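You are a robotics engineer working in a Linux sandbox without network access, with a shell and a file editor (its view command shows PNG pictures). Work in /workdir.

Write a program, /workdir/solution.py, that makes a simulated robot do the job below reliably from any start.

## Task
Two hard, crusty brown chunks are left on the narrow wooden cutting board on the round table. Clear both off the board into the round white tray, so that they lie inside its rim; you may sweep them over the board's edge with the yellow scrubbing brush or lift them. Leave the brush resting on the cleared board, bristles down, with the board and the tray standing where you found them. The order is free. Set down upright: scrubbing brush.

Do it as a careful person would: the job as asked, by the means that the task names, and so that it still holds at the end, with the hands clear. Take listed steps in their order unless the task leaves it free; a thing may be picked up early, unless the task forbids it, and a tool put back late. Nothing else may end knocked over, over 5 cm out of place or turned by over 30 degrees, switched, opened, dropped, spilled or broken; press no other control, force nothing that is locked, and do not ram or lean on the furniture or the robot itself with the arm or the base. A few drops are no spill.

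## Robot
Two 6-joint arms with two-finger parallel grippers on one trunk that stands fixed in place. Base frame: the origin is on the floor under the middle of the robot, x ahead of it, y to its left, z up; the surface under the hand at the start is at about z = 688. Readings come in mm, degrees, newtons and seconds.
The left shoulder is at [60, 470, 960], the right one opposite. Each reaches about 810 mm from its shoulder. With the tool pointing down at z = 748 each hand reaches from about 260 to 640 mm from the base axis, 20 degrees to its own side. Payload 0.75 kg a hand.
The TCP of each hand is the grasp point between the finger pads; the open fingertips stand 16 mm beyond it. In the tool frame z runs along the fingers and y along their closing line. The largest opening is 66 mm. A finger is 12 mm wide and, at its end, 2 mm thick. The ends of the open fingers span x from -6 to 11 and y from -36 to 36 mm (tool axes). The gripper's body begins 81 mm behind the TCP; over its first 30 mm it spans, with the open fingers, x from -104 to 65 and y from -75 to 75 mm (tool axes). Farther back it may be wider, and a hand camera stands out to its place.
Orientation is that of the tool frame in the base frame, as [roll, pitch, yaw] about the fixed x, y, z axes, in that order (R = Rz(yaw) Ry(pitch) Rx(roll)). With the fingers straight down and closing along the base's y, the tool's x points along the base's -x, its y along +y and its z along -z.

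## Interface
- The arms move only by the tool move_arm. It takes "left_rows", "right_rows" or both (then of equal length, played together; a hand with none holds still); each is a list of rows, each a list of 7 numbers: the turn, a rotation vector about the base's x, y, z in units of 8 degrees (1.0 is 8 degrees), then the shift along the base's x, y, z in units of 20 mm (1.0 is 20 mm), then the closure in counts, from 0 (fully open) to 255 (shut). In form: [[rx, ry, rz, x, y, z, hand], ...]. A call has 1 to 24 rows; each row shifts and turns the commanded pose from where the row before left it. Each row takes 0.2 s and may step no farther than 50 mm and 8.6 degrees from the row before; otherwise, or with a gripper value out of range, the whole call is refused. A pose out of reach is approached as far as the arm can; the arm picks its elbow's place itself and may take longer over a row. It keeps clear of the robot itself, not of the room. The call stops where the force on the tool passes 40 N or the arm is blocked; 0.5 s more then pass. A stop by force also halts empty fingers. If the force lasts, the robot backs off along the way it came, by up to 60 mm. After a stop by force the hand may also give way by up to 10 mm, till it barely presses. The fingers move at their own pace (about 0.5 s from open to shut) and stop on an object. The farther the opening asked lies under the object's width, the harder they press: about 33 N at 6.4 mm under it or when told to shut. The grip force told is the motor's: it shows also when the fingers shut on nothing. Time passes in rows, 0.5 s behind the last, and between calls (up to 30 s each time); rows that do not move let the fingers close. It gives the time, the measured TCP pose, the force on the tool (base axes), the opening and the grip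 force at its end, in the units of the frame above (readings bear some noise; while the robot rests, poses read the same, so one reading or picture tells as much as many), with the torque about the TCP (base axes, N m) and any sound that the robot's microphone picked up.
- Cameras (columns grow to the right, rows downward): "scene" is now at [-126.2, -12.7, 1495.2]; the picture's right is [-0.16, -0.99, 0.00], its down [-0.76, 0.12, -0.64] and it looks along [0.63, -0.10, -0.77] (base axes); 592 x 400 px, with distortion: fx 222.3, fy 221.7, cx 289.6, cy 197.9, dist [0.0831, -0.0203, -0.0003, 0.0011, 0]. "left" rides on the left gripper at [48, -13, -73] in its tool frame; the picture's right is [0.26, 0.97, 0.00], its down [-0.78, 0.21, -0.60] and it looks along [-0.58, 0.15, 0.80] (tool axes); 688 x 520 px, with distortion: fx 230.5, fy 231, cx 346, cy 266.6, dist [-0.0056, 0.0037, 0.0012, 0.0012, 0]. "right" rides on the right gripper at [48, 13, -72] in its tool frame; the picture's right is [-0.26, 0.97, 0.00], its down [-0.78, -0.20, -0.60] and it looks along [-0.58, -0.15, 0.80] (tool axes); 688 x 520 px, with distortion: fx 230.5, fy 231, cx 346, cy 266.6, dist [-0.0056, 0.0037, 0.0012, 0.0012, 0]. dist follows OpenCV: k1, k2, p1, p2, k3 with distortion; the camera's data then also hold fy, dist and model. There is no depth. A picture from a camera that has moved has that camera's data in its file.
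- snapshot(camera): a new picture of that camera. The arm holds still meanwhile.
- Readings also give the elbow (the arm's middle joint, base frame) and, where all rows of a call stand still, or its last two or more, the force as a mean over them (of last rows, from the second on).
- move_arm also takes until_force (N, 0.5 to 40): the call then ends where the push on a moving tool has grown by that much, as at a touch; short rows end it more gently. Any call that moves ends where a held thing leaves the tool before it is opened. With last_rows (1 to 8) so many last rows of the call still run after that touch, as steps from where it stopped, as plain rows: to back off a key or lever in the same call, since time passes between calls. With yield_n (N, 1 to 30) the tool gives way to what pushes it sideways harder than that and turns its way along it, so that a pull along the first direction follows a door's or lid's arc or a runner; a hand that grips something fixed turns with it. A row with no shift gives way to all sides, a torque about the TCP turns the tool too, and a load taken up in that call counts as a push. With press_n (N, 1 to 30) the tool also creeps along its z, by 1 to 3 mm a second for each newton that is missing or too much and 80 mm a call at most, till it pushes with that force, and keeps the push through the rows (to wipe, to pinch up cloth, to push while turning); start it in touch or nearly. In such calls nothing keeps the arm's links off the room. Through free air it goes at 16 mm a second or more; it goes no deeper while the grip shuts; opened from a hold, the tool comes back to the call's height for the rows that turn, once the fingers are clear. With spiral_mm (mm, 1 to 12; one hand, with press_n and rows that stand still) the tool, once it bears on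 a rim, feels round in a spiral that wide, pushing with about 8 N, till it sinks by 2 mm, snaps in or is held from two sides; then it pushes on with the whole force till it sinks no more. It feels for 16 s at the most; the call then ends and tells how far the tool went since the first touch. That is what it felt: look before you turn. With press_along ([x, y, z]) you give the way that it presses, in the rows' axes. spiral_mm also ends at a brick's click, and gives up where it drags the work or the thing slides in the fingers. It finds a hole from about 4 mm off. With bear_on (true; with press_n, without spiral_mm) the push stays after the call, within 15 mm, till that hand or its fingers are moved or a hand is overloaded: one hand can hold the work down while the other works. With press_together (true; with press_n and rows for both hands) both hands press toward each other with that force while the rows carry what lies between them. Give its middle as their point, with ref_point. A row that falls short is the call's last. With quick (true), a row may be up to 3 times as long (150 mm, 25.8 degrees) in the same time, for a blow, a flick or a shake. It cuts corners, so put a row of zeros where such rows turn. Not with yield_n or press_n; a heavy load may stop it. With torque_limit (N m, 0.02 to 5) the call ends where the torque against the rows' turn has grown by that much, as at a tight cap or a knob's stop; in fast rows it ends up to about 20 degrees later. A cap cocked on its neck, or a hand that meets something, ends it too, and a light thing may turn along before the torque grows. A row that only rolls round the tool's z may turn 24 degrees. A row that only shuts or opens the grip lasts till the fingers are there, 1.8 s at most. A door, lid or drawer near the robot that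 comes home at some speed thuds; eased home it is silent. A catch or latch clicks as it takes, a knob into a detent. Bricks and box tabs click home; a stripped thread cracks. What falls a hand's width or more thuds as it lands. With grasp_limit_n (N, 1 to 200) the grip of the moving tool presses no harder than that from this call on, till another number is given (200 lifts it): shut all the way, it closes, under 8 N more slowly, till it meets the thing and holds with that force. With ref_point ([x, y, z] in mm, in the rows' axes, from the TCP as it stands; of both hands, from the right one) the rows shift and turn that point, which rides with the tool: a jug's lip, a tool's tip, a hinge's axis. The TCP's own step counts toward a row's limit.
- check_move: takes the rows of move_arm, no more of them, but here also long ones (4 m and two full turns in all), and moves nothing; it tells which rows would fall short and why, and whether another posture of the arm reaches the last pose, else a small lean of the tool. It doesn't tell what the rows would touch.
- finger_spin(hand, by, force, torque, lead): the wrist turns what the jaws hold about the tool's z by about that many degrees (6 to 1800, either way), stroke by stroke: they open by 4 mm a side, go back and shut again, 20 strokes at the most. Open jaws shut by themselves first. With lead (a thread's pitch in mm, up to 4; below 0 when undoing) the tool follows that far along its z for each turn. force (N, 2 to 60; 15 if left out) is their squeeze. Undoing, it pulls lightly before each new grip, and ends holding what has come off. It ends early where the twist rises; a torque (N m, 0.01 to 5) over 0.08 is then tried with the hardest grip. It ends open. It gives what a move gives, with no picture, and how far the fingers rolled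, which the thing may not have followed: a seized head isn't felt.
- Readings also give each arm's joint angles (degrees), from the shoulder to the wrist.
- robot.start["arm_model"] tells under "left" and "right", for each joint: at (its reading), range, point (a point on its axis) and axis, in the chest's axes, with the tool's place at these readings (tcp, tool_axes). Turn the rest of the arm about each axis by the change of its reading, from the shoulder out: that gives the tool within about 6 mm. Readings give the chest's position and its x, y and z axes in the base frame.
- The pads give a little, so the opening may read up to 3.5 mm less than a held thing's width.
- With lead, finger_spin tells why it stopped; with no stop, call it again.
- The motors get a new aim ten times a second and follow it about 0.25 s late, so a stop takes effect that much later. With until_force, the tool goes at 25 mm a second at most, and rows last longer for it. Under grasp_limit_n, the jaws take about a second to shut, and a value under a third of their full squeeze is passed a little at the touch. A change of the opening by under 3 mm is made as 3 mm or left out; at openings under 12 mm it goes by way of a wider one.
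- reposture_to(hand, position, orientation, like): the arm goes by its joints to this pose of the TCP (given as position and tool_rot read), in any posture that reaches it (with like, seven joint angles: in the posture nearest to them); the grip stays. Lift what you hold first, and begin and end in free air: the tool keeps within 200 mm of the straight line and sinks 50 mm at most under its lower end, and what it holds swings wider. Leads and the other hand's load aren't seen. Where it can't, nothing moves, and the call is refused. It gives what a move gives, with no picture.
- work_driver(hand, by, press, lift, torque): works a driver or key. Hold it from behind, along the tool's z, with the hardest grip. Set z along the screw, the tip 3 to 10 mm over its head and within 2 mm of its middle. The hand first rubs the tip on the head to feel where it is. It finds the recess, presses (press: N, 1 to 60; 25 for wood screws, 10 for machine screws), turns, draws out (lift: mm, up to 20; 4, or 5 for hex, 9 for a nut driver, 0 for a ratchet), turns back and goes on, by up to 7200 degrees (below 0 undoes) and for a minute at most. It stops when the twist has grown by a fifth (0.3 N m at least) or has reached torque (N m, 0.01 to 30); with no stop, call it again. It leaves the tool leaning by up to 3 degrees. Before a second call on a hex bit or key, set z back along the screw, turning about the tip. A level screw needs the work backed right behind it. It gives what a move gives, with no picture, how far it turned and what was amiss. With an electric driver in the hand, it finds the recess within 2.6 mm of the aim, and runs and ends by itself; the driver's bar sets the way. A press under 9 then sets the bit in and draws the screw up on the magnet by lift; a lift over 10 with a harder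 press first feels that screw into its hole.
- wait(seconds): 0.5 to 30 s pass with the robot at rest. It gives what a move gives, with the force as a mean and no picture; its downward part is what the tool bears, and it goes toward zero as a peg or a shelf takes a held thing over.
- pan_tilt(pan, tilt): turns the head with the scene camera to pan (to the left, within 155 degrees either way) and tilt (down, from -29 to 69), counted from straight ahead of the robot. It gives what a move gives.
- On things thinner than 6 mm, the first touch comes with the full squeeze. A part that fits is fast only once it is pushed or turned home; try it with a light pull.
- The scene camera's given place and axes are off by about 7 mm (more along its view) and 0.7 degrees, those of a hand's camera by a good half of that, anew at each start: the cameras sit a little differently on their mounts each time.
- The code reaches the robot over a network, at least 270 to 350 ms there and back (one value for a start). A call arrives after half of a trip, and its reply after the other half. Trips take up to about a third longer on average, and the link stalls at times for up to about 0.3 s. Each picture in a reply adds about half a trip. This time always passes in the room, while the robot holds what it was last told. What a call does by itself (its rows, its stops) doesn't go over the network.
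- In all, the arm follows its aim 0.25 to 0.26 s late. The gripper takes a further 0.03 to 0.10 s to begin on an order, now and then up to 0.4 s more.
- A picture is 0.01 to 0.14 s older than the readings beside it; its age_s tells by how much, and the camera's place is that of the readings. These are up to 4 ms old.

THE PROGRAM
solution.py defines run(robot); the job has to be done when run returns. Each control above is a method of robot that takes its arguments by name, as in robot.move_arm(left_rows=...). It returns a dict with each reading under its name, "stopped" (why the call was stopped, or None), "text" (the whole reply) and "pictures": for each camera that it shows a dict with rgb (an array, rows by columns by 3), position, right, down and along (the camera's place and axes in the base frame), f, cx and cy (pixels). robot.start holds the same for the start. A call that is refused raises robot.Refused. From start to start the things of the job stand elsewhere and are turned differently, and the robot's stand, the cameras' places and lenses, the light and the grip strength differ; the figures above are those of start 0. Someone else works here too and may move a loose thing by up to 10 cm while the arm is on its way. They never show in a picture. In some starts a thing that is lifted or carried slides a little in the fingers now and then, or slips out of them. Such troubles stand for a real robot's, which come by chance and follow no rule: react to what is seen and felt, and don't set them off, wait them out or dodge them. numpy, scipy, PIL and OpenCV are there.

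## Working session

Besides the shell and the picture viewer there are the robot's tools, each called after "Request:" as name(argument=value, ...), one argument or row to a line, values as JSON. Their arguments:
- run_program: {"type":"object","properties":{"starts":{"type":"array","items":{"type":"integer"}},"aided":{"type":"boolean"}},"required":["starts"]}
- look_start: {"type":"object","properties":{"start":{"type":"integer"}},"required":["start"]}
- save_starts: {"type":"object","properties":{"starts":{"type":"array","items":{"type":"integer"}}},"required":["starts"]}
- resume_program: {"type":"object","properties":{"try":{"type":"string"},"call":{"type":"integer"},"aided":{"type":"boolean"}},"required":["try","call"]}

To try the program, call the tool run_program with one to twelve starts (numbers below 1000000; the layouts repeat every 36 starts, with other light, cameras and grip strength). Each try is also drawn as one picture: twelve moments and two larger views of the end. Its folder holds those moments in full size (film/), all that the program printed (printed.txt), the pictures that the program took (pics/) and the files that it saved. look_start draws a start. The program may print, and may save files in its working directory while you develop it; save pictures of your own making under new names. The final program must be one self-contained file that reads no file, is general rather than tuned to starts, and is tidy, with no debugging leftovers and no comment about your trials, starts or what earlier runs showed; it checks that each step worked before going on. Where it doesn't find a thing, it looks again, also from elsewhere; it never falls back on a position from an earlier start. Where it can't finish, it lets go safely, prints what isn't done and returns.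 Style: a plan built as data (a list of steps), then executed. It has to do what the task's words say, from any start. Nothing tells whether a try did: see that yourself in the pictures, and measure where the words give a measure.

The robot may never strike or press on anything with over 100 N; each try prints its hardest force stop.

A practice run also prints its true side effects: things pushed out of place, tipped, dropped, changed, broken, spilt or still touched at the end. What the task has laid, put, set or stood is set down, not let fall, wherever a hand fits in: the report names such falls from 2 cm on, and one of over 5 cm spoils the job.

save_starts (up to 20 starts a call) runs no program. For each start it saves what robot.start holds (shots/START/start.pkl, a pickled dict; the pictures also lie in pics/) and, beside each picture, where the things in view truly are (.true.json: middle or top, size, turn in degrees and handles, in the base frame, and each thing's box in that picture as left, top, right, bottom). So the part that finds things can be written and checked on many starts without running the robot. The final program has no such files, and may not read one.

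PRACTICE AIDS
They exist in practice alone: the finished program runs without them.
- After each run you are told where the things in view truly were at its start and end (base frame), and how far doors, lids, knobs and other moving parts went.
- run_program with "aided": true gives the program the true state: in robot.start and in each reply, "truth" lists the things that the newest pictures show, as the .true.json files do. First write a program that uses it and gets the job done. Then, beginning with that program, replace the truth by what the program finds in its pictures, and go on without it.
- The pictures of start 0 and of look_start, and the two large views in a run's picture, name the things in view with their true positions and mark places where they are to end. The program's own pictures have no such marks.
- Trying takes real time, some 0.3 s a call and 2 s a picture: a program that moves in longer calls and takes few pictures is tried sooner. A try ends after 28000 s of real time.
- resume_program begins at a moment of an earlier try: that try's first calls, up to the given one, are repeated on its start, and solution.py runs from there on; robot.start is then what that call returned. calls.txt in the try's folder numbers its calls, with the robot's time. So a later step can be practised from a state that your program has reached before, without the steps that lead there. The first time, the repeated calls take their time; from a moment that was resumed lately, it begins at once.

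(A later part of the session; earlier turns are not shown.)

Request:
run_program(
  starts=[21,19,25,17,2,20],
)

```text
start 21: the program ran to its end; ended at 337 s after 212 calls; force stops 0; side effects: none; picture: runs/018_start21/film.png
truly, at the start (base frame, mm): panela block middle [446.0, -177.0, 730.0], turned -135.0 degrees; coffee tray top [531.0, 13.0, 705.0], turned -135.0 degrees; panela block middle [361.0, -92.0, 730.0], turned -135.0 degrees; scrubbing brush middle [653.0, -167.0, 741.0], turned -135.0 degrees; fruit board middle [403.0, -134.0, 706.0], turned -45.0 degrees; fabric flower bouquet middle [692.0, 77.0, 941.0], turned -134.0 degrees; round tray middle [531.0, 13.0, 726.0], turned -135.0 degrees
truly, at the end (base frame, mm): panela block middle [533.0, -44.0, 723.0], turned -131.0 degrees; coffee tray top [533.0, 12.0, 705.0], turned -135.0 degrees; panela block middle [478.0, 10.0, 723.0], turned -135.0 degrees; scrubbing brush middle [411.0, -139.0, 754.0], turned 139.0 degrees; fruit board middle [403.0, -134.0, 706.0], turned -45.0 degrees; round tray middle [533.0, 12.0, 726.0], turned -135.0 degrees; fabric flower bouquet middle [691.0, 77.0, 941.0], turned -134.0 degrees; wicker basket middle [891.0, -481.0, 931.0], turned -135.0 degrees; glass vase middle [748.0, 97.0, 800.0], turned -135.0 degrees
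FAR 60 [699. -74. 696.]
Trouble in set_down: the right arm was stopped (out of reach)
Done

start 19: the program ran to its end; ended at 279 s after 175 calls; force stops 0; side effects: none; picture: runs/018_start19/film.png
truly, at the start (base frame, mm): panela block middle [410.0, -141.0, 730.0], turned -135.0 degrees; coffee tray top [495.0, 48.0, 705.0], turned -135.0 degrees; panela block middle [325.0, -56.0, 730.0], turned -135.0 degrees; scrubbing brush middle [618.0, -132.0, 741.0], turned -135.0 degrees; fruit board middle [368.0, -99.0, 706.0], turned -45.0 degrees; fabric flower bouquet middle [656.0, 112.0, 941.0], turned -134.0 degrees; round tray middle [495.0, 48.0, 726.0], turned -135.0 degrees
truly, at the end (base frame, mm): panela block middle [501.0, -6.0, 723.0], turned -128.0 degrees; coffee tray top [495.0, 49.0, 705.0], turned -135.0 degrees; panela block middle [439.0, 46.0, 723.0], turned -130.0 degrees; scrubbing brush middle [366.0, -102.0, 754.0], turned 134.0 degrees; fruit board middle [368.0, -99.0, 706.0], turned -45.0 degrees; round tray middle [495.0, 49.0, 726.0], turned -135.0 degrees; fabric flower bouquet middle [656.0, 112.0, 941.0], turned -134.0 degrees; wicker basket middle [856.0, -445.0, 931.0], turned -135.0 degrees; glass vase middle [713.0, 132.0, 800.0], turned -135.0 degrees
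FAR 75 [642. -34. 696.]
Done

start 25: the program ran to its end; ended at 297 s after 196 calls; force stops 0; side effects: none; picture: runs/018_start25/film.png
truly, at the start (base frame, mm): panela block middle [340.0, -141.0, 730.0], turned -135.0 degrees; coffee tray top [425.0, 48.0, 705.0], turned -135.0 degrees; panela block middle [255.0, -56.0, 730.0], turned -135.0 degrees; scrubbing brush middle [547.0, -132.0, 741.0], turned -135.0 degrees; fruit board middle [297.0, -99.0, 706.0], turned -45.0 degrees; fabric flower bouquet middle [585.0, 112.0, 941.0], turned -134.0 degrees; round tray middle [425.0, 48.0, 726.0], turned -135.0 degrees; glass vase middle [642.0, 132.0, 800.0], turned -135.0 degrees
truly, at the end (base frame, mm): panela block middle [436.0, -9.0, 723.0], turned -125.0 degrees; coffee tray top [425.0, 48.0, 705.0], turned -135.0 degrees; panela block middle [374.0, 48.0, 723.0], turned -125.0 degrees; scrubbing brush middle [301.0, -97.0, 754.0], turned -48.0 degrees; fruit board middle [297.0, -99.0, 706.0], turned -45.0 degrees; fabric flower bouquet middle [585.0, 112.0, 941.0], turned -134.0 degrees; round tray middle [425.0, 48.0, 726.0], turned -135.0 degrees; glass vase middle [642.0, 132.0, 800.0], turned -135.0 degrees; wicker basket middle [785.0, -445.0, 931.0], turned -135.0 degrees
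FAR 60 [596. -43. 699.]
Trouble in approach: the brush is no longer where it was
Done

start 17: the program ran to its end; ended at 255 s after 166 calls; force stops 0; side effects: none; picture: runs/018_start17/film.png
truly, at the start (base frame, mm): panela block middle [446.0, -177.0, 730.0], turned -135.0 degrees; coffee tray top [531.0, 13.0, 705.0], turned -135.0 degrees; panela block middle [361.0, -92.0, 730.0], turned -135.0 degrees; scrubbing brush middle [653.0, -167.0, 741.0], turned -135.0 degrees; fruit board middle [403.0, -134.0, 706.0], turned -45.0 degrees; round tray middle [531.0, 13.0, 726.0], turned -135.0 degrees; fabric flower bouquet middle [692.0, 77.0, 941.0], turned -134.0 degrees; glass vase middle [748.0, 97.0, 800.0], turned -135.0 degrees
truly, at the end (base frame, mm): panela block middle [533.0, -43.0, 723.0], turned -133.0 degrees; coffee tray top [531.0, 13.0, 705.0], turned -135.0 degrees; panela block middle [475.0, 12.0, 723.0], turned -136.0 degrees; scrubbing brush middle [397.0, -141.0, 754.0], turned 133.0 degrees; fruit board middle [403.0, -134.0, 706.0], turned -45.0 degrees; round tray middle [531.0, 13.0, 726.0], turned -135.0 degrees; fabric flower bouquet middle [692.0, 77.0, 941.0], turned -134.0 degrees; glass vase middle [748.0, 97.0, 800.0], turned -135.0 degrees; wicker basket middle [891.0, -481.0, 931.0], turned -135.0 degrees
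FAR 45 [721. -92. 697.]
Trouble in choose: no grip takes the brush to its place
Trouble in choose: no grip takes the brush to its place
Trouble in choose: no grip takes the brush to its place
Done

start 2: the program ran to its end; ended at 325 s after 179 calls; force stops 0; side effects: none; picture: runs/018_start2/film.png
truly, at the start (base frame, mm): panela block middle [375.0, -106.0, 730.0], turned -135.0 degrees; coffee tray top [460.0, 84.0, 705.0], turned -135.0 degrees; panela block middle [290.0, -21.0, 730.0], turned -135.0 degrees; scrubbing brush middle [571.0, -125.0, 742.0], turned -54.0 degrees; fruit board middle [332.0, -64.0, 706.0], turned -45.0 degrees; fabric flower bouquet middle [621.0, 147.0, 941.0], turned -134.0 degrees; round tray middle [460.0, 84.0, 726.0], turned -135.0 degrees
truly, at the end (base frame, mm): panela block middle [398.0, -64.0, 749.0], turned -129.0 degrees; coffee tray top [460.0, 84.0, 705.0], turned -135.0 degrees; panela block middle [400.0, 78.0, 723.0], turned -124.0 degrees; scrubbing brush middle [571.0, -125.0, 742.0], turned -54.0 degrees; fruit board middle [333.0, -63.0, 706.0], turned -45.0 degrees; round tray middle [460.0, 84.0, 726.0], turned -135.0 degrees; fabric flower bouquet middle [621.0, 147.0, 941.0], turned -134.0 degrees; wicker basket middle [820.0, -410.0, 931.0], turned -135.0 degrees; glass vase middle [677.0, 168.0, 800.0], turned -135.0 degrees
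FAR 60 [613. -34. 698.]
Trouble in choose: no grip takes the brush to its place
Trouble in choose: no grip takes the brush to its place
Trouble in choose: no grip takes the brush to its place
Trouble in carry: the right arm was stopped (stopped in row 6 (right hand): the held thing left the tool; the commanded pose is now the measured one)
Trouble in choose: no grip takes the chunk to its place
Trouble in choose: no grip takes the chunk to its place
Trouble in choose: no grip takes the chunk to its place
Trouble in choose: no grip takes the chunk to its place
Trouble in choose: no grip takes the chunk to its place
Trouble in choose: no grip takes the chunk to its place
Trouble in choose: no grip takes the chunk to its place
Trouble in choose: no grip takes the chunk to its place
Trouble in choose: no grip takes the chunk to its place
Not done a chunk is not in the tray, a brush is not on the board

start 20: the program ran to its end; ended at 525 s after 327 calls; force stops 1, the hardest at 40 N; side effects: none; picture: runs/018_start20/film.png
truly, at the start (base frame, mm): panela block middle [375.0, -106.0, 730.0], turned -135.0 degrees; coffee tray top [460.0, 84.0, 705.0], turned -135.0 degrees; panela block middle [290.0, -21.0, 730.0], turned -135.0 degrees; scrubbing brush middle [582.0, -96.0, 741.0], turned -135.0 degrees; fruit board middle [332.0, -64.0, 706.0], turned -45.0 degrees; fabric flower bouquet middle [621.0, 147.0, 941.0], turned -134.0 degrees; round tray middle [460.0, 84.0, 726.0], turned -135.0 degrees
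truly, at the end (base frame, mm): panela block middle [469.0, 19.0, 723.0], turned -127.0 degrees; coffee tray top [460.0, 77.0, 705.0], turned -137.0 degrees; panela block middle [404.0, 71.0, 723.0], turned -130.0 degrees; scrubbing brush middle [337.0, -62.0, 754.0], turned -46.0 degrees; fruit board middle [333.0, -62.0, 706.0], turned -45.0 degrees; round tray middle [460.0, 77.0, 726.0], turned -137.0 degrees; fabric flower bouquet middle [621.0, 147.0, 941.0], turned -134.0 degrees; wicker basket middle [820.0, -410.0, 931.0], turned -135.0 degrees; glass vase middle [677.0, 168.0, 800.0], turned -135.0 degrees
FAR 45 [652. -27. 699.]
Trouble in take: the brush is not in the grip
Trouble in take: the brush is not in the grip
Trouble in take: the brush is not in the grip
Trouble in set_down: the right arm was stopped (stopped in row 3 (right hand): the force on the tool passed its limit at 40 N (the readings are from after the stop); the commanded pose is now the measured one)
Done
```

```bash
cd /workdir && grep -n "" runs/018_start2/dev.txt | sed -n '/NORMAL/,$p' | grep -v "look err" | cut -c1-190 | sed -n '55,125p'; grep -A8 "found" runs/018_start2/dev.txt | grep chunk | tail -18
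```

```text
132:== approach  chunk(70, 50, 35) p[368.  -98.8 711. ] yaw 44.9 tilt 0 s 0.94
133:   play#77 7 t132.2 true[ 361.8 -111.9  870.9] lag[ 2.  -4.5 -9.7] Fz-4.3 gap65.9/0.1  off [-0. -0. -0.  2. -5.  5.]
134:   play#78 2 t133.4 true[ 359.3 -107.1  844.6] lag[ 3.2 -2.7  7.7] Fz6.9 gap65.9/0.1  off [ 0. -0. -0. -0.  0.  4.]
136:   refit chunk(70, 50, 35) p[367.9 -99.  711. ] yaw 45.1 tilt 0 s 0.99 [ 0.   0.   0.2 -0.1 -0.3  0. ]
137:   play#80 6 t136.8 true[ 362.4 -101.6  790.5] lag[-2.2 -5.2  2.2] Fz5.3 gap65.9/0.0  off [-1.  0.  0. -5. -3. -6.]
139:   refit chunk(70, 50, 35) p[367.8 -99.2 711. ] yaw 44.8 tilt 0 s 0.98 [ 0.   0.  -0.3 -0.1 -0.1  0. ]
140:   play#82 3 t139.4 true[367.9 -98.5 780.1] lag[-2.1 -4.5  2.3] Fz5.6 gap65.9/0.0  off [0. 0. 0. 0. 1. 0.]
142:   refit chunk(70, 50, 35) p[368.  -99.3 711. ] yaw 44.4 tilt 0 s 0.88 [ 0.   0.  -0.4  0.2 -0.1  0. ]
143:   play#84 2 t141.9 true[ 369.4 -100.3  773.6] lag[-0.8 -5.6  2.9] Fz7.1 gap65.9/0.0  off [-0.  0. -0.  1. -1.  1.]
144:== take  chunk(70, 50, 35) p[368.  -99.3 711. ] yaw 44.4 tilt 0 s 0.94
145:   play#85 2 t143.1 true[369.3 -98.8 769.6] lag[ 0.5 -5.2  3.9] Fz5.2 gap65.9/0.0  off [ 0.  0. -0.  1.  0.  1.]
146:   play#86 2 t144.4 true[369.7 -97.3 765.7] lag[ 2.1 -3.2  5. ] Fz6.8 gap65.9/0.1  off [ 0. -1.  0.  2.  2.  1.]
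147:   play#87 2 t145.6 true[367.2 -98.4 760. ] lag[ 1.3 -2.4  4.3] Fz5.0 gap65.9/0.0  off [-0.  0.  0. -1.  1. -1.]
148:   play#88 2 t146.8 true[367.4 -98.4 754.9] lag[ 0.6 -1.6  4.2] Fz6.3 gap65.9/0.0  off [-0.  0.  0. -1.  1. -0.]
149:   play#89 2 t148.1 true[368.7 -97.4 751.4] lag[1.2 0.3 5.7] Fz6.2 gap65.9/0.0  off [ 0. -0.  0.  1.  2.  2.]
150:   play#90 2 t149.3 true[367.7 -99.7 745.3] lag[ 0.9 -0.2  4.6] Fz5.2 gap65.9/0.0  off [ 0.  0. -0. -0. -0. -1.]
151:   play#91 2 t150.6 true[ 366.7 -101.8  738.8] lag[-0.5 -2.8  3.1] Fz6.7 gap65.9/0.0  off [-1.  0. -0. -1. -3. -2.]
153:   refit chunk(70, 50, 35) p[368.  -99.8 711. ] yaw 44.6 tilt 0 s 0.72 [ 0.   0.   0.2 -0.  -0.5  0. ]
154:   play#93 3 t154.3 true[ 368.  -101.4  739. ] lag[ 0.4 -2.   3.3] Fz7.2 gap48.4/4.5  
155:   play#94 3 t155.7 true[ 368.3 -101.2  738.9] lag[ 0.7 -1.8  3.2] Fz6.6 gap47.9/7.6  
156:== carry  chunk(70, 50, 35) p[368.  -99.8 711. ] yaw 44.6 tilt 0 s 0.94
157:   play#95 6 t157.8 true[ 369.7 -100.   804.3] lag[ -3.1  -9.  -20.9] Fz-12.2 gap47.6/9.1  off [-0.  0. -0.  2.  0. -4.]
158:   play#96 6 t160.9 true[412.9 -35.8 808.3] lag[0. 0. 0.] Fz-0.9 gap29.3/0.0 stopped in row 6 (right hand): the held thing left the tool; the commanded pose is now the measured one 
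159:!! Trouble in carry: the right arm was stopped (stopped in row 6 (right hand): the held thing left the tool; the commanded pose is now the measured one)
160:   play#97 3 t162.3 true[413.2 -35.5 808.4] lag[0.3 0.3 0.1] Fz-0.3 gap0.4/0.1  
161:   play#98 3 t163.8 true[413.2 -35.5 808.5] lag[0.3 0.3 0.2] Fz-1.1 gap0.0/0.0  
162:== let_go  
163:   play#99 3 t165.3 true[413.2 -35.5 808.5] lag[0.3 0.3 0.2] Fz0.1 gap0.0/0.0  
164:   play#100 5 t167.2 true[414.2 -34.8 846. ] lag[ -1.8  -2.8 -19.7] Fz-9.2 gap0.0/0.0  off [-0.  0. -0.  1.  1. -2.]
165:   play#101 3 t169.1 true[414.1 -33.7 848.8] lag[ -1.9  -1.7 -16.9] Fz-7.1 gap65.7/0.0  
166:== survey  
167:   play#102 8 t171.5 true[269.8 -47.2 972.7] lag[  3.7   3.6 -12.3] Fz-8.2 gap65.7/0.0  off [ 0. -0. -0.  6.  5.  5.]
169:   play#104 5 t174.7 true[ 367.5  -84.5 1027. ] lag[-0.6  4.9  6.6] Fz-8.3 gap65.7/0.0  off [ 2. -1.  1. -4.  1. 19.]
171:   play#106 7 t178.3 true[ 493.6 -157.   965. ] lag[ 1.   5.3 10.3] Fz4.0 gap65.7/0.2  off [ 1. -2.  0.  1. -1. 17.]
173:   found
174:      tray(260, 260, 52) p[453.5  90.9 698. ] yaw 0.0 tilt 0 s 0.83
175:      board(260, 100, 13) p[324.9 -57.1 698. ] yaw 134.9 tilt 0 s 0.85
176:      brush(163, 63, 84) p[ 562.8 -119.8  698. ] yaw -53.4 tilt 0 s 0.92
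177:      chunk(70, 50, 35) p[393.3  84.1 704. ] yaw 55.2 tilt 0 s 0.99
178:      chunk(50, 35, 70) p[379.2 -74.7 716.6] yaw 141.5 tilt 36 s 0.83 []
179:== choose ('chunk',) 
180:!! Trouble in choose: no grip takes the chunk to its place
181:== let_go  
182:   play#108 3 t183.8 true[ 490.7 -156.2  959.6] lag[0.8 5.  7.4] Fz2.3 gap65.7/0.1  
183:   play#109 3 t185.2 true[ 490.7 -156.3  959.3] lag[0.8 4.9 7.1] Fz3.3 gap65.7/0.1  
184:== survey  
185:   play#110 9 t187.9 true[268.4 -56.6 980. ] lag[4.9 0.7 2.1] Fz-6.3 gap65.7/0.1  off [ 1. -0. -0.  4. -4. 12.]
187:   play#112 5 t191.1 true[ 368.3  -84.  1003.3] lag[1.1 2.1 5.1] Fz-6.9 gap65.7/0.0  off [-0.  0.  1. -4.  2. -5.]
189:   play#114 6 t194.4 true[ 492.6 -154.3  957.2] lag[ 1.4  4.7 -0.4] Fz5.5 gap65.7/0.0  off [ 1. -1. -0. -0.  2.  9.]
191:   found
192:      tray(260, 260, 52) p[453.6  91.  698. ] yaw 0.0 tilt 0 s 0.82
193:      board(260, 100, 13) p[324.8 -57.2 698. ] yaw 135.0 tilt 0 s 0.85
194:      brush(163, 63, 84) p[ 563.  -120.1  698. ] yaw -53.0 tilt 0 s 0.90
195:      chunk(70, 50, 35) p[393.   84.4 704. ] yaw 55.4 tilt 0 s 0.99
196:      chunk(50, 35, 70) p[378.1 -74.7 718. ] yaw 141.9 tilt 39 s 0.82 []
197:== choose ('chunk',) 
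198:!! Trouble in choose: no grip takes the chunk to its place
199:== let_go  
200:   play#116 3 t199.9 true[ 490.4 -155.2  953.4] lag[ 2.   3.6 -1.3] Fz2.5 gap65.7/0.0  
201:   play#117 3 t201.4 true[ 490.3 -155.4  953.3] lag[ 1.9  3.4 -1.4] Fz2.3 gap65.7/0.0  
202:== survey  
203:   play#118 9 t204.1 true[265.8 -55.  977.5] lag[ 3.3  0.9 -0.4] Fz-6.9 gap65.7/0.1  off [ 1. -0. -1.  2. -3.  9.]
205:   play#120 5 t207.2 true[ 368.2  -84.2 1005.7] lag[-0.5  2.1  4.9] Fz-7.3 gap65.7/0.0  off [-0.  0.  1. -4.  2. -2.]
207:   play#122 6 t210.7 true[ 492.7 -153.7  961.3] lag[0.1 5.6 0. ] Fz4.2 gap65.7/0.1  off [ 1. -1.  0. -0.  2. 13.]
209:   found
210:      tray(260, 260, 52) p[453.7  91.  698. ] yaw 0.0 tilt 0 s 0.83
211:      board(260, 100, 13) p[324.8 -57.2 698. ] yaw 134.9 tilt 0 s 0.86
212:      brush(163, 63, 84) p[ 563.  -120.3  698. ] yaw -52.9 tilt 0 s 0.92
213:      chunk(70, 50, 35) p[393.2  84.6 704. ] yaw 55.4 tilt 0 s 1.00
214:      chunk(50, 35, 70) p[379.3 -74.5 716.4] yaw 141.5 tilt 36 s 0.77 []
215:== choose ('chunk',) 
      chunk(50, 35, 70) p[376.9 -74.7 718.7] yaw 142.7 tilt 41 s 0.79 []
== choose ('chunk',) 
!! Trouble in choose: no grip takes the chunk to its place
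      chunk(70, 50, 35) p[393.2  84.4 704. ] yaw 55.5 tilt 0 s 0.99
      chunk(50, 35, 70) p[377.1 -74.8 719.3] yaw 143.2 tilt 40 s 0.82 []
== choose ('chunk',) 
!! Trouble in choose: no grip takes the chunk to its place
      chunk(70, 50, 35) p[393.1  84.7 704. ] yaw 55.4 tilt 0 s 0.99
      chunk(50, 35, 70) p[377.7 -75.5 719.1] yaw 142.7 tilt 41 s 0.77 []
== choose ('chunk',) 
!! Trouble in choose: no grip takes the chunk to its place
      chunk(70, 50, 35) p[393.1  84.8 704. ] yaw 55.4 tilt 0 s 0.97
      chunk(50, 35, 70) p[377.6 -74.8 718.3] yaw 142.8 tilt 39 s 0.78 []
== choose ('chunk',) 
!! Trouble in choose: no grip takes the chunk to its place
      chunk(70, 50, 35) p[393.1  84.3 704. ] yaw 55.4 tilt 0 s 1.00
      chunk(50, 35, 70) p[377.8 -75.  718.7] yaw 142.9 tilt 39 s 0.79 []
!! Not done a chunk is not in the tray, a brush is not on the board
```

View /workdir/runs/018_start2/film.png

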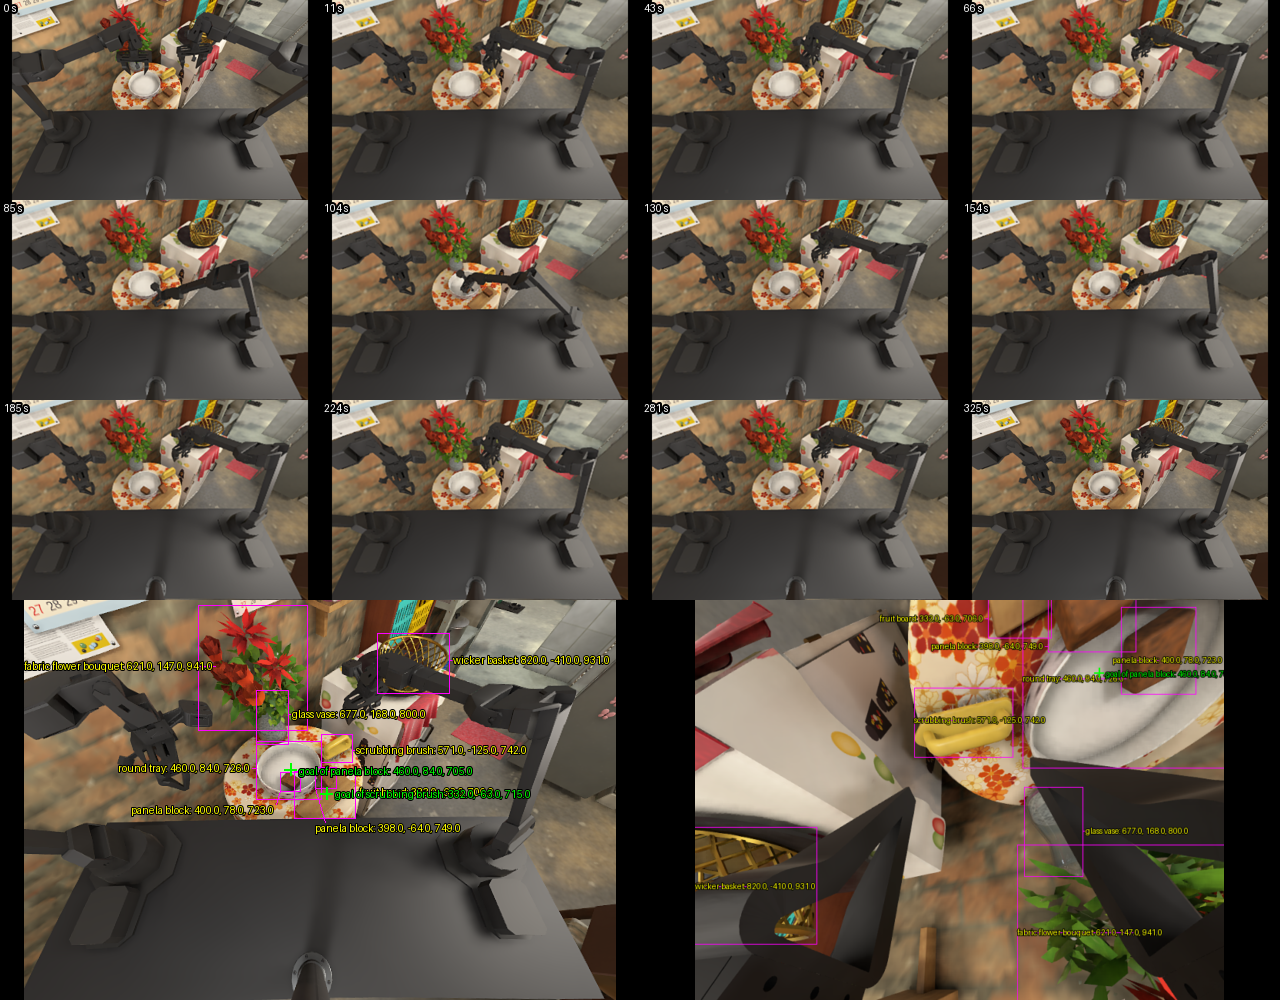

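```bash
cd /workdir && grep -n "" runs/018_start20/dev.txt | grep -E "==|Trouble|grip|gap[0-5]|brush|FAR|NORMAL|stopped" | cut -c1-190 | grep -v refit | head -150
```

```text
2:== survey  
12:      brush(163, 63, 84) p[581.4 -98.1 699. ] yaw -134.8 tilt 0 s 0.99
15:FAR 45 [652. -27. 699.]
16:== choose ('brush',) 
17:   grip [ 3.30000000e+01 -4.40872848e-15  7.00000000e+01] [-0.62  0.   -0.79] tilt 38 goal [652. -27. 699.] -135 slack 117 20
18:== approach  brush(163, 63, 84) p[581.4 -98.1 699. ] yaw -134.8 tilt 0 s 0.99
31:== take  brush(163, 63, 84) p[580.8 -97.5 699. ] yaw -135.2 tilt 0 s 0.99
41:   play#28 3 t45.4 true[ 558.8 -118.3  771.7] lag[-3.1 -1.7  0.3] Fz3.9 gap23.7/2.4  
42:   play#29 3 t46.9 true[ 558.6 -118.3  771.5] lag[-3.3 -1.7  0.1] Fz4.8 gap23.4/24.5  
43:== carry  brush(163, 63, 84) p[581.4 -98.1 699. ] yaw -135.0 tilt 0 s 0.99
44:   play#30 4 t48.5 true[ 558.8 -119.1  799.7] lag[-11.   -5.5 -32.8] Fz-10.4 gap23.4/24.6  off [-0.  1.  0. -1.  0. -9.]
45:   play#31 2 t49.8 true[ 560.8 -118.6  809.6] lag[-10.   -4.5 -31.7] Fz-10.6 gap23.4/24.3  off [-0.  0.  0.  1.  1.  1.]
46:   play#32 6 t51.8 true[595.1 -88.7 802.8] lag[-4.4 -5.4 -5.7] Fz2.9 gap23.4/24.9  off [-0.  0. -0. -0. -4. -6.]
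47:   play#33 2 t53.1 true[595.8 -83.8 807.4] lag[-3.9 -4.9 -6.8] Fz2.1 gap23.4/24.6  off [-0.  0. -0.  1.  0. -1.]
48:   play#34 5 t54.9 true[630.1 -49.2 805. ] lag[-3.9 -4.8 -7.2] Fz3.1 gap23.4/24.9  off [-0.  0. -0. -1. -0. -4.]
49:== set_down  brush(163, 63, 84) p[581.4 -98.1 699. ] yaw -135.0 tilt 0 s 0.99
51:   play#36 2 t57.3 true[631.2 -47.6 796.3] lag[-3.3 -3.5 -6.4] Fz3.0 gap23.4/24.7  off [-0.  0. -0.  1.  1.  1.]
52:   play#37 2 t58.5 true[629.7 -48.2 790.2] lag[-4.3 -2.8 -7.5] Fz1.5 gap23.4/24.6  off [-0. -0.  0. -1.  1. -1.]
53:   play#38 2 t59.8 true[629.6 -48.1 785. ] lag[-4.7 -1.5 -4.3] Fz3.7 gap23.4/24.4  off [ 0. -0.  0. -1.  1. -0.]
54:   play#39 2 t61.0 true[629.2 -49.3 775.9] lag[-6.1 -1.9 -8.4] Fz4.4 gap23.4/24.5  off [-0.  0.  0. -1. -0. -4.]
55:   play#40 2 t62.3 true[631.8 -48.8 772.7] lag[-5.  -1.7 -6.6] Fz5.4 gap23.4/24.0  off [-0. -0.  0.  1.  0.  2.]
56:   play#41 2 t63.5 true[631.9 -47.9 772.1] lag[-3.7 -0.7 -2.2] Fz3.5 gap23.4/24.0  off [ 0.  0. -0.  1.  1.  4.]
57:   play#42 2 t64.8 true[632.7 -47.4 771.6] lag[-1.7  0.8  2.3] Fz7.4 gap23.4/24.3  off [ 1. -0. -0.  2.  2.  4.]
58:   play#43 2 t66.0 true[632.7 -47.4 771.6] lag[0.4 2.4 7.3] Fz6.8 gap23.4/24.5  off [ 1. -1. -0.  2.  2.  5.]
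59:   play#44 2 t67.3 true[632.2 -47.7 771.6] lag[ 1.9  3.6 12.3] Fz7.7 gap23.4/24.5  off [ 0. -0. -0.  2.  1.  5.]
63:== survey  
73:      brush(163, 63, 84) p[656.6 -29.6 699. ] yaw -135.8 tilt 0 s 0.98
76:NORMAL
77:== choose ('chunk',) 
78:   grip [ 0.  0. 27.] [ 0.42  0.   -0.91] tilt 25 goal [404.  73. 705.] 54 slack 180 46
79:== approach  chunk(70, 50, 35) p[290.5 -21.4 712. ] yaw 44.6 tilt 0 s 0.97
94:== take  chunk(70, 50, 35) p[290.5 -21.9 712. ] yaw 44.6 tilt 0 s 0.97
100:   play#70 3 t111.0 true[289.4 -23.6 732.3] lag[ -3.1  -7.  -10.9] Fz5.3 gap49.0/3.3  
101:   play#71 3 t112.4 true[289.5 -23.5 732.2] lag[ -3.   -6.9 -11. ] Fz5.7 gap47.7/7.9  
102:== carry  chunk(70, 50, 35) p[289.9 -22.  712. ] yaw 44.9 tilt 0 s 0.97
103:   play#72 6 t114.5 true[288.8 -25.7 787.9] lag[ -5.  -14.  -34.3] Fz-11.6 gap47.7/8.4  off [ -1.   1.  -0.  -0.  -3. -13.]
104:   play#73 2 t115.7 true[290.6 -21.7 801.5] lag[ -3.3 -12.8 -34. ] Fz-11.9 gap47.7/8.2  off [ 0. -0. -0.  2.  1.  0.]
105:   play#74 6 t117.9 true[341.5  20.7 789.5] lag[ -4.3  -9.  -15.6] Fz2.7 gap47.7/8.1  off [ -1.   1.   0.  -4.  -4. -12.]
106:   play#75 2 t119.1 true[344.4  23.2 792.5] lag[ -8.4 -15.3 -42.1] Fz-9.4 gap47.7/8.4  off [-1.  0.  0. -2. -1. -9.]
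107:   play#76 6 t121.4 true[403.   72.7 793.5] lag[ -4.6  -7.6 -19.5] Fz1.8 gap47.7/8.3  off [-0.  0.  0.  0.  1. -8.]
108:   play#77 2 t122.7 true[405.6  73.8 799.5] lag[ -6.1 -12.6 -49.5] Fz-9.0 gap47.7/8.0  off [-0. -0. -0.  3.  2. -2.]
109:== set_down  chunk(70, 50, 35) p[289.9 -22.  712. ] yaw 44.9 tilt 0 s 0.97
111:   play#79 7 t126.0 true[403.4  71.4 751.8] lag[ -2.   -7.3 -15.4] Fz2.7 gap47.7/7.8  off [-0.  0. -0.  0. -1.  3.]
112:   play#80 2 t127.2 true[403.   72.1 747. ] lag[ -1.7  -7.  -14.2] Fz3.1 gap47.7/8.1  off [ 0. -0.  0.  0.  0.  0.]
113:   play#81 2 t128.4 true[401.7  70.2 739.1] lag[ -3.   -8.8 -17.1] Fz4.5 gap47.7/7.9  off [-0.  0.  0. -1. -2. -3.]
114:   play#82 2 t129.7 true[402.3  71.6 732.9] lag[ -3.6  -9.3 -18.3] Fz4.6 gap47.7/8.3  off [-0.  0.  0. -1. -0. -1.]
115:   play#83 2 t130.9 true[404.   71.4 726.9] lag[ -2.2  -9.4 -17.7] Fz4.8 gap47.7/8.0  off [-0. -0. -0.  1. -1. -1.]
116:   play#84 2 t132.2 true[404.1  73.  726.4] lag[ -0.5  -7.7 -10.6] Fz10.0 gap47.7/8.2  off [ 0. -0.  0.  1.  1.  4.]
117:   play#85 2 t133.4 true[405.2  74.1 725.9] lag[ 1.7 -5.6 -6.1] Fz9.8 gap48.0/8.2  off [ 1. -1. -0.  2.  2.  4.]
118:   play#86 2 t134.7 true[405.2  74.  725.9] lag[ 4.  -3.6 -1.1] Fz11.3 gap48.0/8.7  off [ 1. -0.  0.  2.  2.  5.]
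119:   play#87 2 t135.9 true[405.1  74.1 725.8] lag[ 6.2 -1.6  3.8] Fz13.4 gap47.7/8.4  off [ 1. -0.  1.  2.  2.  5.]
120:   play#88 2 t137.1 true[405.   74.3 725.7] lag[8.2 0.7 8.7] Fz14.3 gap47.7/8.5  off [ 0. -0. -0.  2.  2.  5.]
124:== survey  
134:      brush(163, 63, 84) p[656.6 -29.7 699. ] yaw -135.9 tilt 0 s 0.94
137:== check_place ('chunk', 1) 
138:== choose ('chunk',) 
139:   grip [ 0.  0. 27.] [ 0.34  0.   -0.94] tilt 20 goal [466.  26. 708.] 54 slack 192 50
140:== approach  chunk(70, 50, 35) p[ 375.  -106.3  712. ] yaw 44.9 tilt 0 s 0.95
152:== take  chunk(70, 50, 35) p[ 375.5 -106.4  712. ] yaw 44.5 tilt 0 s 0.95
158:   play#111 3 t175.2 true[ 374.5 -108.   732.9] lag[ -3.2  -6.2 -12.1] Fz4.4 gap48.6/4.2  
159:   play#112 3 t176.6 true[ 374.7 -107.9  732.9] lag[ -3.   -6.1 -12.1] Fz5.3 gap47.7/8.7  
160:== carry  chunk(70, 50, 35) p[ 375.1 -106.3  712. ] yaw 44.9 tilt 0 s 0.95
161:   play#113 6 t178.7 true[ 373.6 -110.8  789.1] lag[ -6.  -12.6 -33. ] Fz-11.9 gap47.7/8.7  off [ -1.   1.  -1.  -0.  -4. -13.]
162:   play#114 2 t179.9 true[ 374.3 -107.6  801.3] lag[ -5.8 -13.  -33.6] Fz-11.7 gap47.7/9.1  off [-0.  0.  0.  0. -0. -1.]
163:   play#115 6 t182.1 true[416.5 -43.9 792.5] lag[ -3.1  -8.9 -16.9] Fz2.2 gap47.7/8.5  off [ -1.   1.  -0.  -3.  -2. -11.]
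164:   play#116 2 t183.4 true[417.5 -41.9 795.8] lag[ -8.  -12.8 -40.5] Fz-11.1 gap47.7/8.6  off [-1.  1.  0. -2. -0. -8.]
165:   play#117 8 t185.8 true[464.1  20.7 795.1] lag[ -2.9  -9.6 -19.1] Fz1.9 gap47.7/8.6  off [ -1.   0.  -0.  -0.  -3. -10.]
166:   play#118 2 t187.1 true[466.2  26.2 803.8] lag[ -5.9 -13.  -47.8] Fz-9.2 gap47.7/9.3  off [ 0.  0.  0.  2.  3. -1.]
167:== set_down  chunk(70, 50, 35) p[ 375.1 -106.3  712. ] yaw 44.9 tilt 0 s 0.95
169:   play#120 6 t190.2 true[464.1  24.5 756.6] lag[ -1.9  -7.2 -14.6] Fz3.7 gap47.7/8.7  off [ 0. -0.  0. -0.  1.  4.]
170:   play#121 2 t191.4 true[462.5  21.6 748.3] lag[ -3.7  -9.3 -17.9] Fz3.4 gap47.7/8.8  off [-0.  0.  0. -2. -2. -3.]
171:   play#122 2 t192.7 true[463.6  24.3 744.7] lag[ -4.3  -8.6 -16.5] Fz5.2 gap47.7/8.3  off [ 0. -0.  0. -1.  1.  1.]
172:   play#123 2 t193.9 true[463.3  21.9 737.3] lag[ -5.2 -10.4 -18.9] Fz4.3 gap47.7/9.1  off [-0.  0. -0. -1. -2. -2.]
173:   play#124 2 t195.1 true[464.4  23.5 731.9] lag[ -5.1 -10.5 -19.3] Fz6.0 gap47.7/8.7  off [-0.  0.  0.  0. -0. -0.]
174:   play#125 2 t196.4 true[465.5  26.3 730. ] lag[ -3.4  -7.4 -14.6] Fz6.3 gap47.7/9.4  off [ 1. -0.  0.  1.  3.  3.]
175:   play#126 2 t197.6 true[465.3  26.4 728.9] lag[ -2.4  -4.7 -10.7] Fz4.4 gap47.7/8.7  off [ 1. -1.  0.  1.  3.  4.]
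176:   play#127 2 t198.9 true[464.6  24.7 726.9] lag[-2.  -3.6 -7.7] Fz8.2 gap47.7/8.6  off [ 0. -0.  0.  0.  1.  3.]
177:   play#128 2 t200.1 true[464.6  24.8 726.8] lag[-1.6 -2.4 -2.8] Fz13.6 gap47.7/9.5  off [ 0. -0.  0.  0.  1.  5.]
178:   play#129 2 t201.4 true[465.   25.  725.4] lag[-0.9 -1.1  0.8] Fz15.2 gap47.7/9.2  off [ 0. -0.  0.  1.  1.  4.]
179:   play#130 2 t202.6 true[465.4  25.2 725.2] lag[0.3 0.5 5.6] Fz17.5 gap47.7/8.5  off [ 0. -0. -0.  1.  2.  5.]
180:   play#131 2 t203.8 true[466.1  25.9 725.3] lag[ 2.1  2.7 10.7] Fz21.2 gap47.7/8.6  off [ 1. -0. -0.  2.  2.  5.]
184:== survey  
194:      brush(163, 63, 84) p[656.4 -29.5 699. ] yaw -135.7 tilt 0 s 0.94
197:== check_place ('chunk', 0) 
198:== choose ('brush',) 
200:   grip [ 3.30000000e+01 -4.40872848e-15  7.00000000e+01] [-0.77  0.   -0.64] tilt 50 goal [332. -64. 712.] -45 slack 44 117
201:== approach  brush(163, 63, 84) p[656.4 -29.5 699. ] yaw -135.7 tilt 0 s 0.94
217:== take  brush(163, 63, 84) p[657.  -30.2 699. ] yaw -135.5 tilt 0 s 0.94
225:!! Trouble in take: the brush is not in the grip
226:== let_go  
230:== survey  
240:      brush(163, 63, 84) p[657.2 -28.9 699. ] yaw -135.8 tilt 0 s 0.93
243:== choose ('brush',) 
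245:   grip [ 3.30000000e+01 -4.40872848e-15  7.00000000e+01] [-0.77  0.   -0.64] tilt 50 goal [332. -64. 712.] -45 slack 43 117
246:== approach  brush(163, 63, 84) p[657.2 -28.9 699. ] yaw -135.8 tilt 0 s 0.93
261:== take  brush(163, 63, 84) p[657.8 -29.6 699. ] yaw -135.2 tilt 0 s 0.93
268:!! Trouble in take: the brush is not in the grip
269:== let_go  
273:== survey  
283:      brush(163, 63, 84) p[656.  -27.7 699. ] yaw -136.7 tilt 0 s 0.93
286:== choose ('brush',) 
288:   grip [ 3.30000000e+01 -4.40872848e-15  7.00000000e+01] [-0.77  0.   -0.64] tilt 50 goal [332. -64. 712.] -45 slack 44 117
289:== approach  brush(163, 63, 84) p[656.  -27.7 699. ] yaw -136.7 tilt 0 s 0.93
306:== take  brush(163, 63, 84) p[657.  -28.7 699. ] yaw -135.4 tilt 0 s 0.93
313:!! Trouble in take: the brush is not in the grip
314:== let_go  
318:== survey  
328:      brush(163, 63, 84) p[656.1 -26.  699. ] yaw -136.8 tilt 0 s 0.93
331:== choose ('brush',) 
333:   grip [ 3.30000000e+01 -4.40872848e-15  7.00000000e+01] [-0.77  0.   -0.64] tilt 50 goal [332. -65. 712.] -45 slack 43 117
334:== approach  brush(163, 63, 84) p[656.1 -26.  699. ] yaw -136.8 tilt 0 s 0.93
349:== take  brush(163, 63, 84) p[658.  -28.1 699. ] yaw -135.3 tilt 0 s 0.93
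354:   play#242 3 t382.2 true[629.5 -55.6 761.2] lag[ -5.2  -8.5 -32.6] Fz7.5 gap22.4/4.4  
355:   play#243 3 t383.7 true[629.7 -56.  761.2] lag[ -5.   -8.9 -32.6] Fz7.1 gap21.8/24.5  
356:== carry  brush(163, 63, 84) p[657.9 -27.9 699. ] yaw -136.1 tilt 0 s 0.93
357:   play#244 4 t385.3 true[624.2 -59.1 765.1] lag[-10.1 -12.5 -65.7] Fz-14.9 gap21.8/23.8  off [ -2.   2.   0.  -5.  -4. -33.]
358:   play#245 4 t387.0 true[629.5 -55.4 795.8] lag[ -9.8 -12.4 -68.1] Fz-11.8 gap21.8/24.2  off [-0.  0.  0.  0.  0. -2.]
359:   play#246 5 t388.8 true[590.5 -70.  804. ] lag[ -8.8  -9.3 -62.3] Fz-12.3 gap21.8/23.7  off [ 1.  0. -0.  1.  3.  6.]
360:   play#247 6 t391.1 true[ 584.3 -139.2  802.8] lag[ -8.7  -9.4 -57.7] Fz-11.7 gap21.8/24.0  off [ 1.  1. -1.  0. -0.  5.]
361:   play#248 7 t393.3 true[ 524.9 -192.7  805.9] lag[ -8.1  -8.1 -50. ] Fz-12.1 gap21.8/23.7  off [1. 0. 0. 1. 1. 8.]
362:   play#249 7 t395.6 true[ 436.5 -203.1  805.4] lag[ -4.6  -9.8 -42.8] Fz-11.0 gap21.8/23.9  off [ 0.  0. -0.  3. -2.  7.]
363:   play#250 8 t398.0 true[ 368.8 -148.   771.9] lag[  0.9  -8.3 -19.4] Fz12.5 gap21.8/24.2  off [ -1.   3.  -0.  -8.  -3. -26.]
364:   play#251 3 t399.5 true[ 367.8 -148.3  773.8] lag[ -8.3 -11.2 -43.8] Fz-11.0 gap21.8/23.8  off [ -2.   3.   1.  -9.  -3. -24.]
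365:   play#252 6 t401.5 true[351.5 -99.8 769.9] lag[ -0.1  -9.8 -21.3] Fz9.4 gap21.4/23.1  off [ -3.   3.  -1.  -9.  -7. -28.]
366:   play#253 3 t402.9 true[350.9 -97.6 771.6] lag[ -9.2 -14.8 -47.9] Fz-10.7 gap21.4/23.3  off [ -2.   2.   1.  -9.  -5. -27.]
367:== set_down  brush(163, 63, 84) p[657.9 -27.9 699. ] yaw -136.1 tilt 0 s 0.93
369:   play#255 4 t405.8 true[359.6 -91.1 798.6] lag[ -9.7 -13.2 -47.5] Fz-9.9 gap21.4/22.7  off [ 0. -0.  1. -0.  2.  0.]
370:   play#256 3 t407.3 true[353.7 -95.8 770.2] lag[ -4.3  -8.4 -21.8] Fz11.5 gap21.4/23.1  off [ -2.   3.  -1.  -6.  -3. -23.]
371:   play#257 3 t408.7 true[358.7 -90.4 766.9] lag[ 2. -1.  4.] Fz33.8 gap21.4/22.4  off [ 1.  3. -1. -1.  2.  2.]
372:   play#258 2 t410.2 true[361.8 -87.7 765. ] lag[-0.3  1.4 -3.9] Fz22.9 gap21.4/22.6  off [ 1.  0. -1.  2.  5.  3.]
373:   play#259 3 t411.6 true[361.8 -87.7 764.9] lag[1.5 6.3 1. ] Fz24.7 gap21.1/22.8  off [ 1. -0. -1.  2.  5.  5.]
374:   play#260 3 t413.0 true[361.7 -87.7 765.3] lag[0. 0. 0.] Fz1.1 gap21.1/22.3 stopped in row 3 (right hand): the force on the tool passed its limit at 40 N (the readings are from after t
375:!! Trouble in set_down: the right arm was stopped (stopped in row 3 (right hand): the force on the tool passed its limit at 40 N (the readings are from after the stop); the commanded pos
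376:== turn_back  
377:== carry  brush(163, 63, 84) p[334.4 -58.5 703.2] yaw -45.8 tilt 1 s 0.93
378:   play#261 4 t414.7 true[366.  -85.4 797.9] lag[ -0.9  -1.2 -15.3] Fz-10.8 gap21.1/22.0  off [ 0. -1. -0.  4.  2. -1.]
379:   play#262 5 t416.5 true[ 372.9 -143.2  803.6] lag[ -4.1   0.1 -10.4] Fz-10.6 gap21.1/21.7  off [-0. -0.  1. -3.  1.  5.]
380:   play#263 7 t418.8 true[ 434.  -200.2  802.9] lag[-5.4  1.3 -9.6] Fz-7.6 gap21.1/21.6  off [-0. -1. -0. -0.  2.  4.]
381:   play#264 7 t421.0 true[ 525.8 -194.9  799.8] lag[-3.7  2.1  2.3] Fz4.7 gap21.1/21.6  off [-0. -0. -0. -2. -0.  1.]
382:   play#265 7 t423.2 true[ 587.7 -139.9  796.2] lag[-1.4 -1.2  0.1] Fz5.4 gap21.1/21.8  off [-0.  0. -0.  2. -3. -2.]
383:   play#266 6 t425.3 true[594.7 -70.2 810.9] lag[ -2.8  -1.9 -11.4] Fz0.8 gap21.1/21.2  off [-1. -2. -0.  5.  2. 13.]
384:   play#267 5 t427.3 true[629.2 -56.8 791.5] lag[-0.5 -1.7 -5. ] Fz6.4 gap21.1/21.7  off [-1.  0. -0. -0. -1. -7.]
385:   play#268 2 t428.6 true[629.7 -54.3 793.7] lag[ -3.1  -2.5 -24.1] Fz-5.6 gap21.1/21.4  off [-0. -0. -0.  0.  1. -4.]
386:== set_down  brush(163, 63, 84) p[334.4 -58.5 703.2] yaw -45.8 tilt 1 s 0.93
388:   play#270 3 t431.1 true[626.7 -55.2 775.7] lag[0.4 1.9 1.2] Fz3.5 gap21.1/21.6  off [ -0.   1.   0.  -3.   0. -10.]
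389:   play#271 2 t432.3 true[626.6 -55.4 775.6] lag[ -6.6  -0.9 -27.3] Fz-6.6 gap21.1/21.5  off [ -0.   1.   0.  -3.   0. -10.]
390:   play#272 2 t433.6 true[627.7 -57.1 775.5] lag[ -8.1  -2.5 -37. ] Fz-12.0 gap21.1/21.3  off [ -1.   1.   0.  -2.  -2. -10.]
391:   play#273 3 t435.0 true[626.9 -57.7 760.5] lag[-1.6  1.3  0.5] Fz7.8 gap21.1/21.5  off [ -1.   1.   0.  -2.  -2. -10.]
392:   play#274 2 t436.3 true[630.3 -56.  756.2] lag[0.5 1.5 5.7] Fz10.9 gap21.1/21.8  off [ 0. -0. -0.  1. -0.  1.]
393:   play#275 2 t437.7 true[631.6 -54.8 755.3] lag[2.9 2.2 9.8] Fz11.8 gap21.1/20.8  off [ 0. -1.  0.  2.  1.  4.]
```

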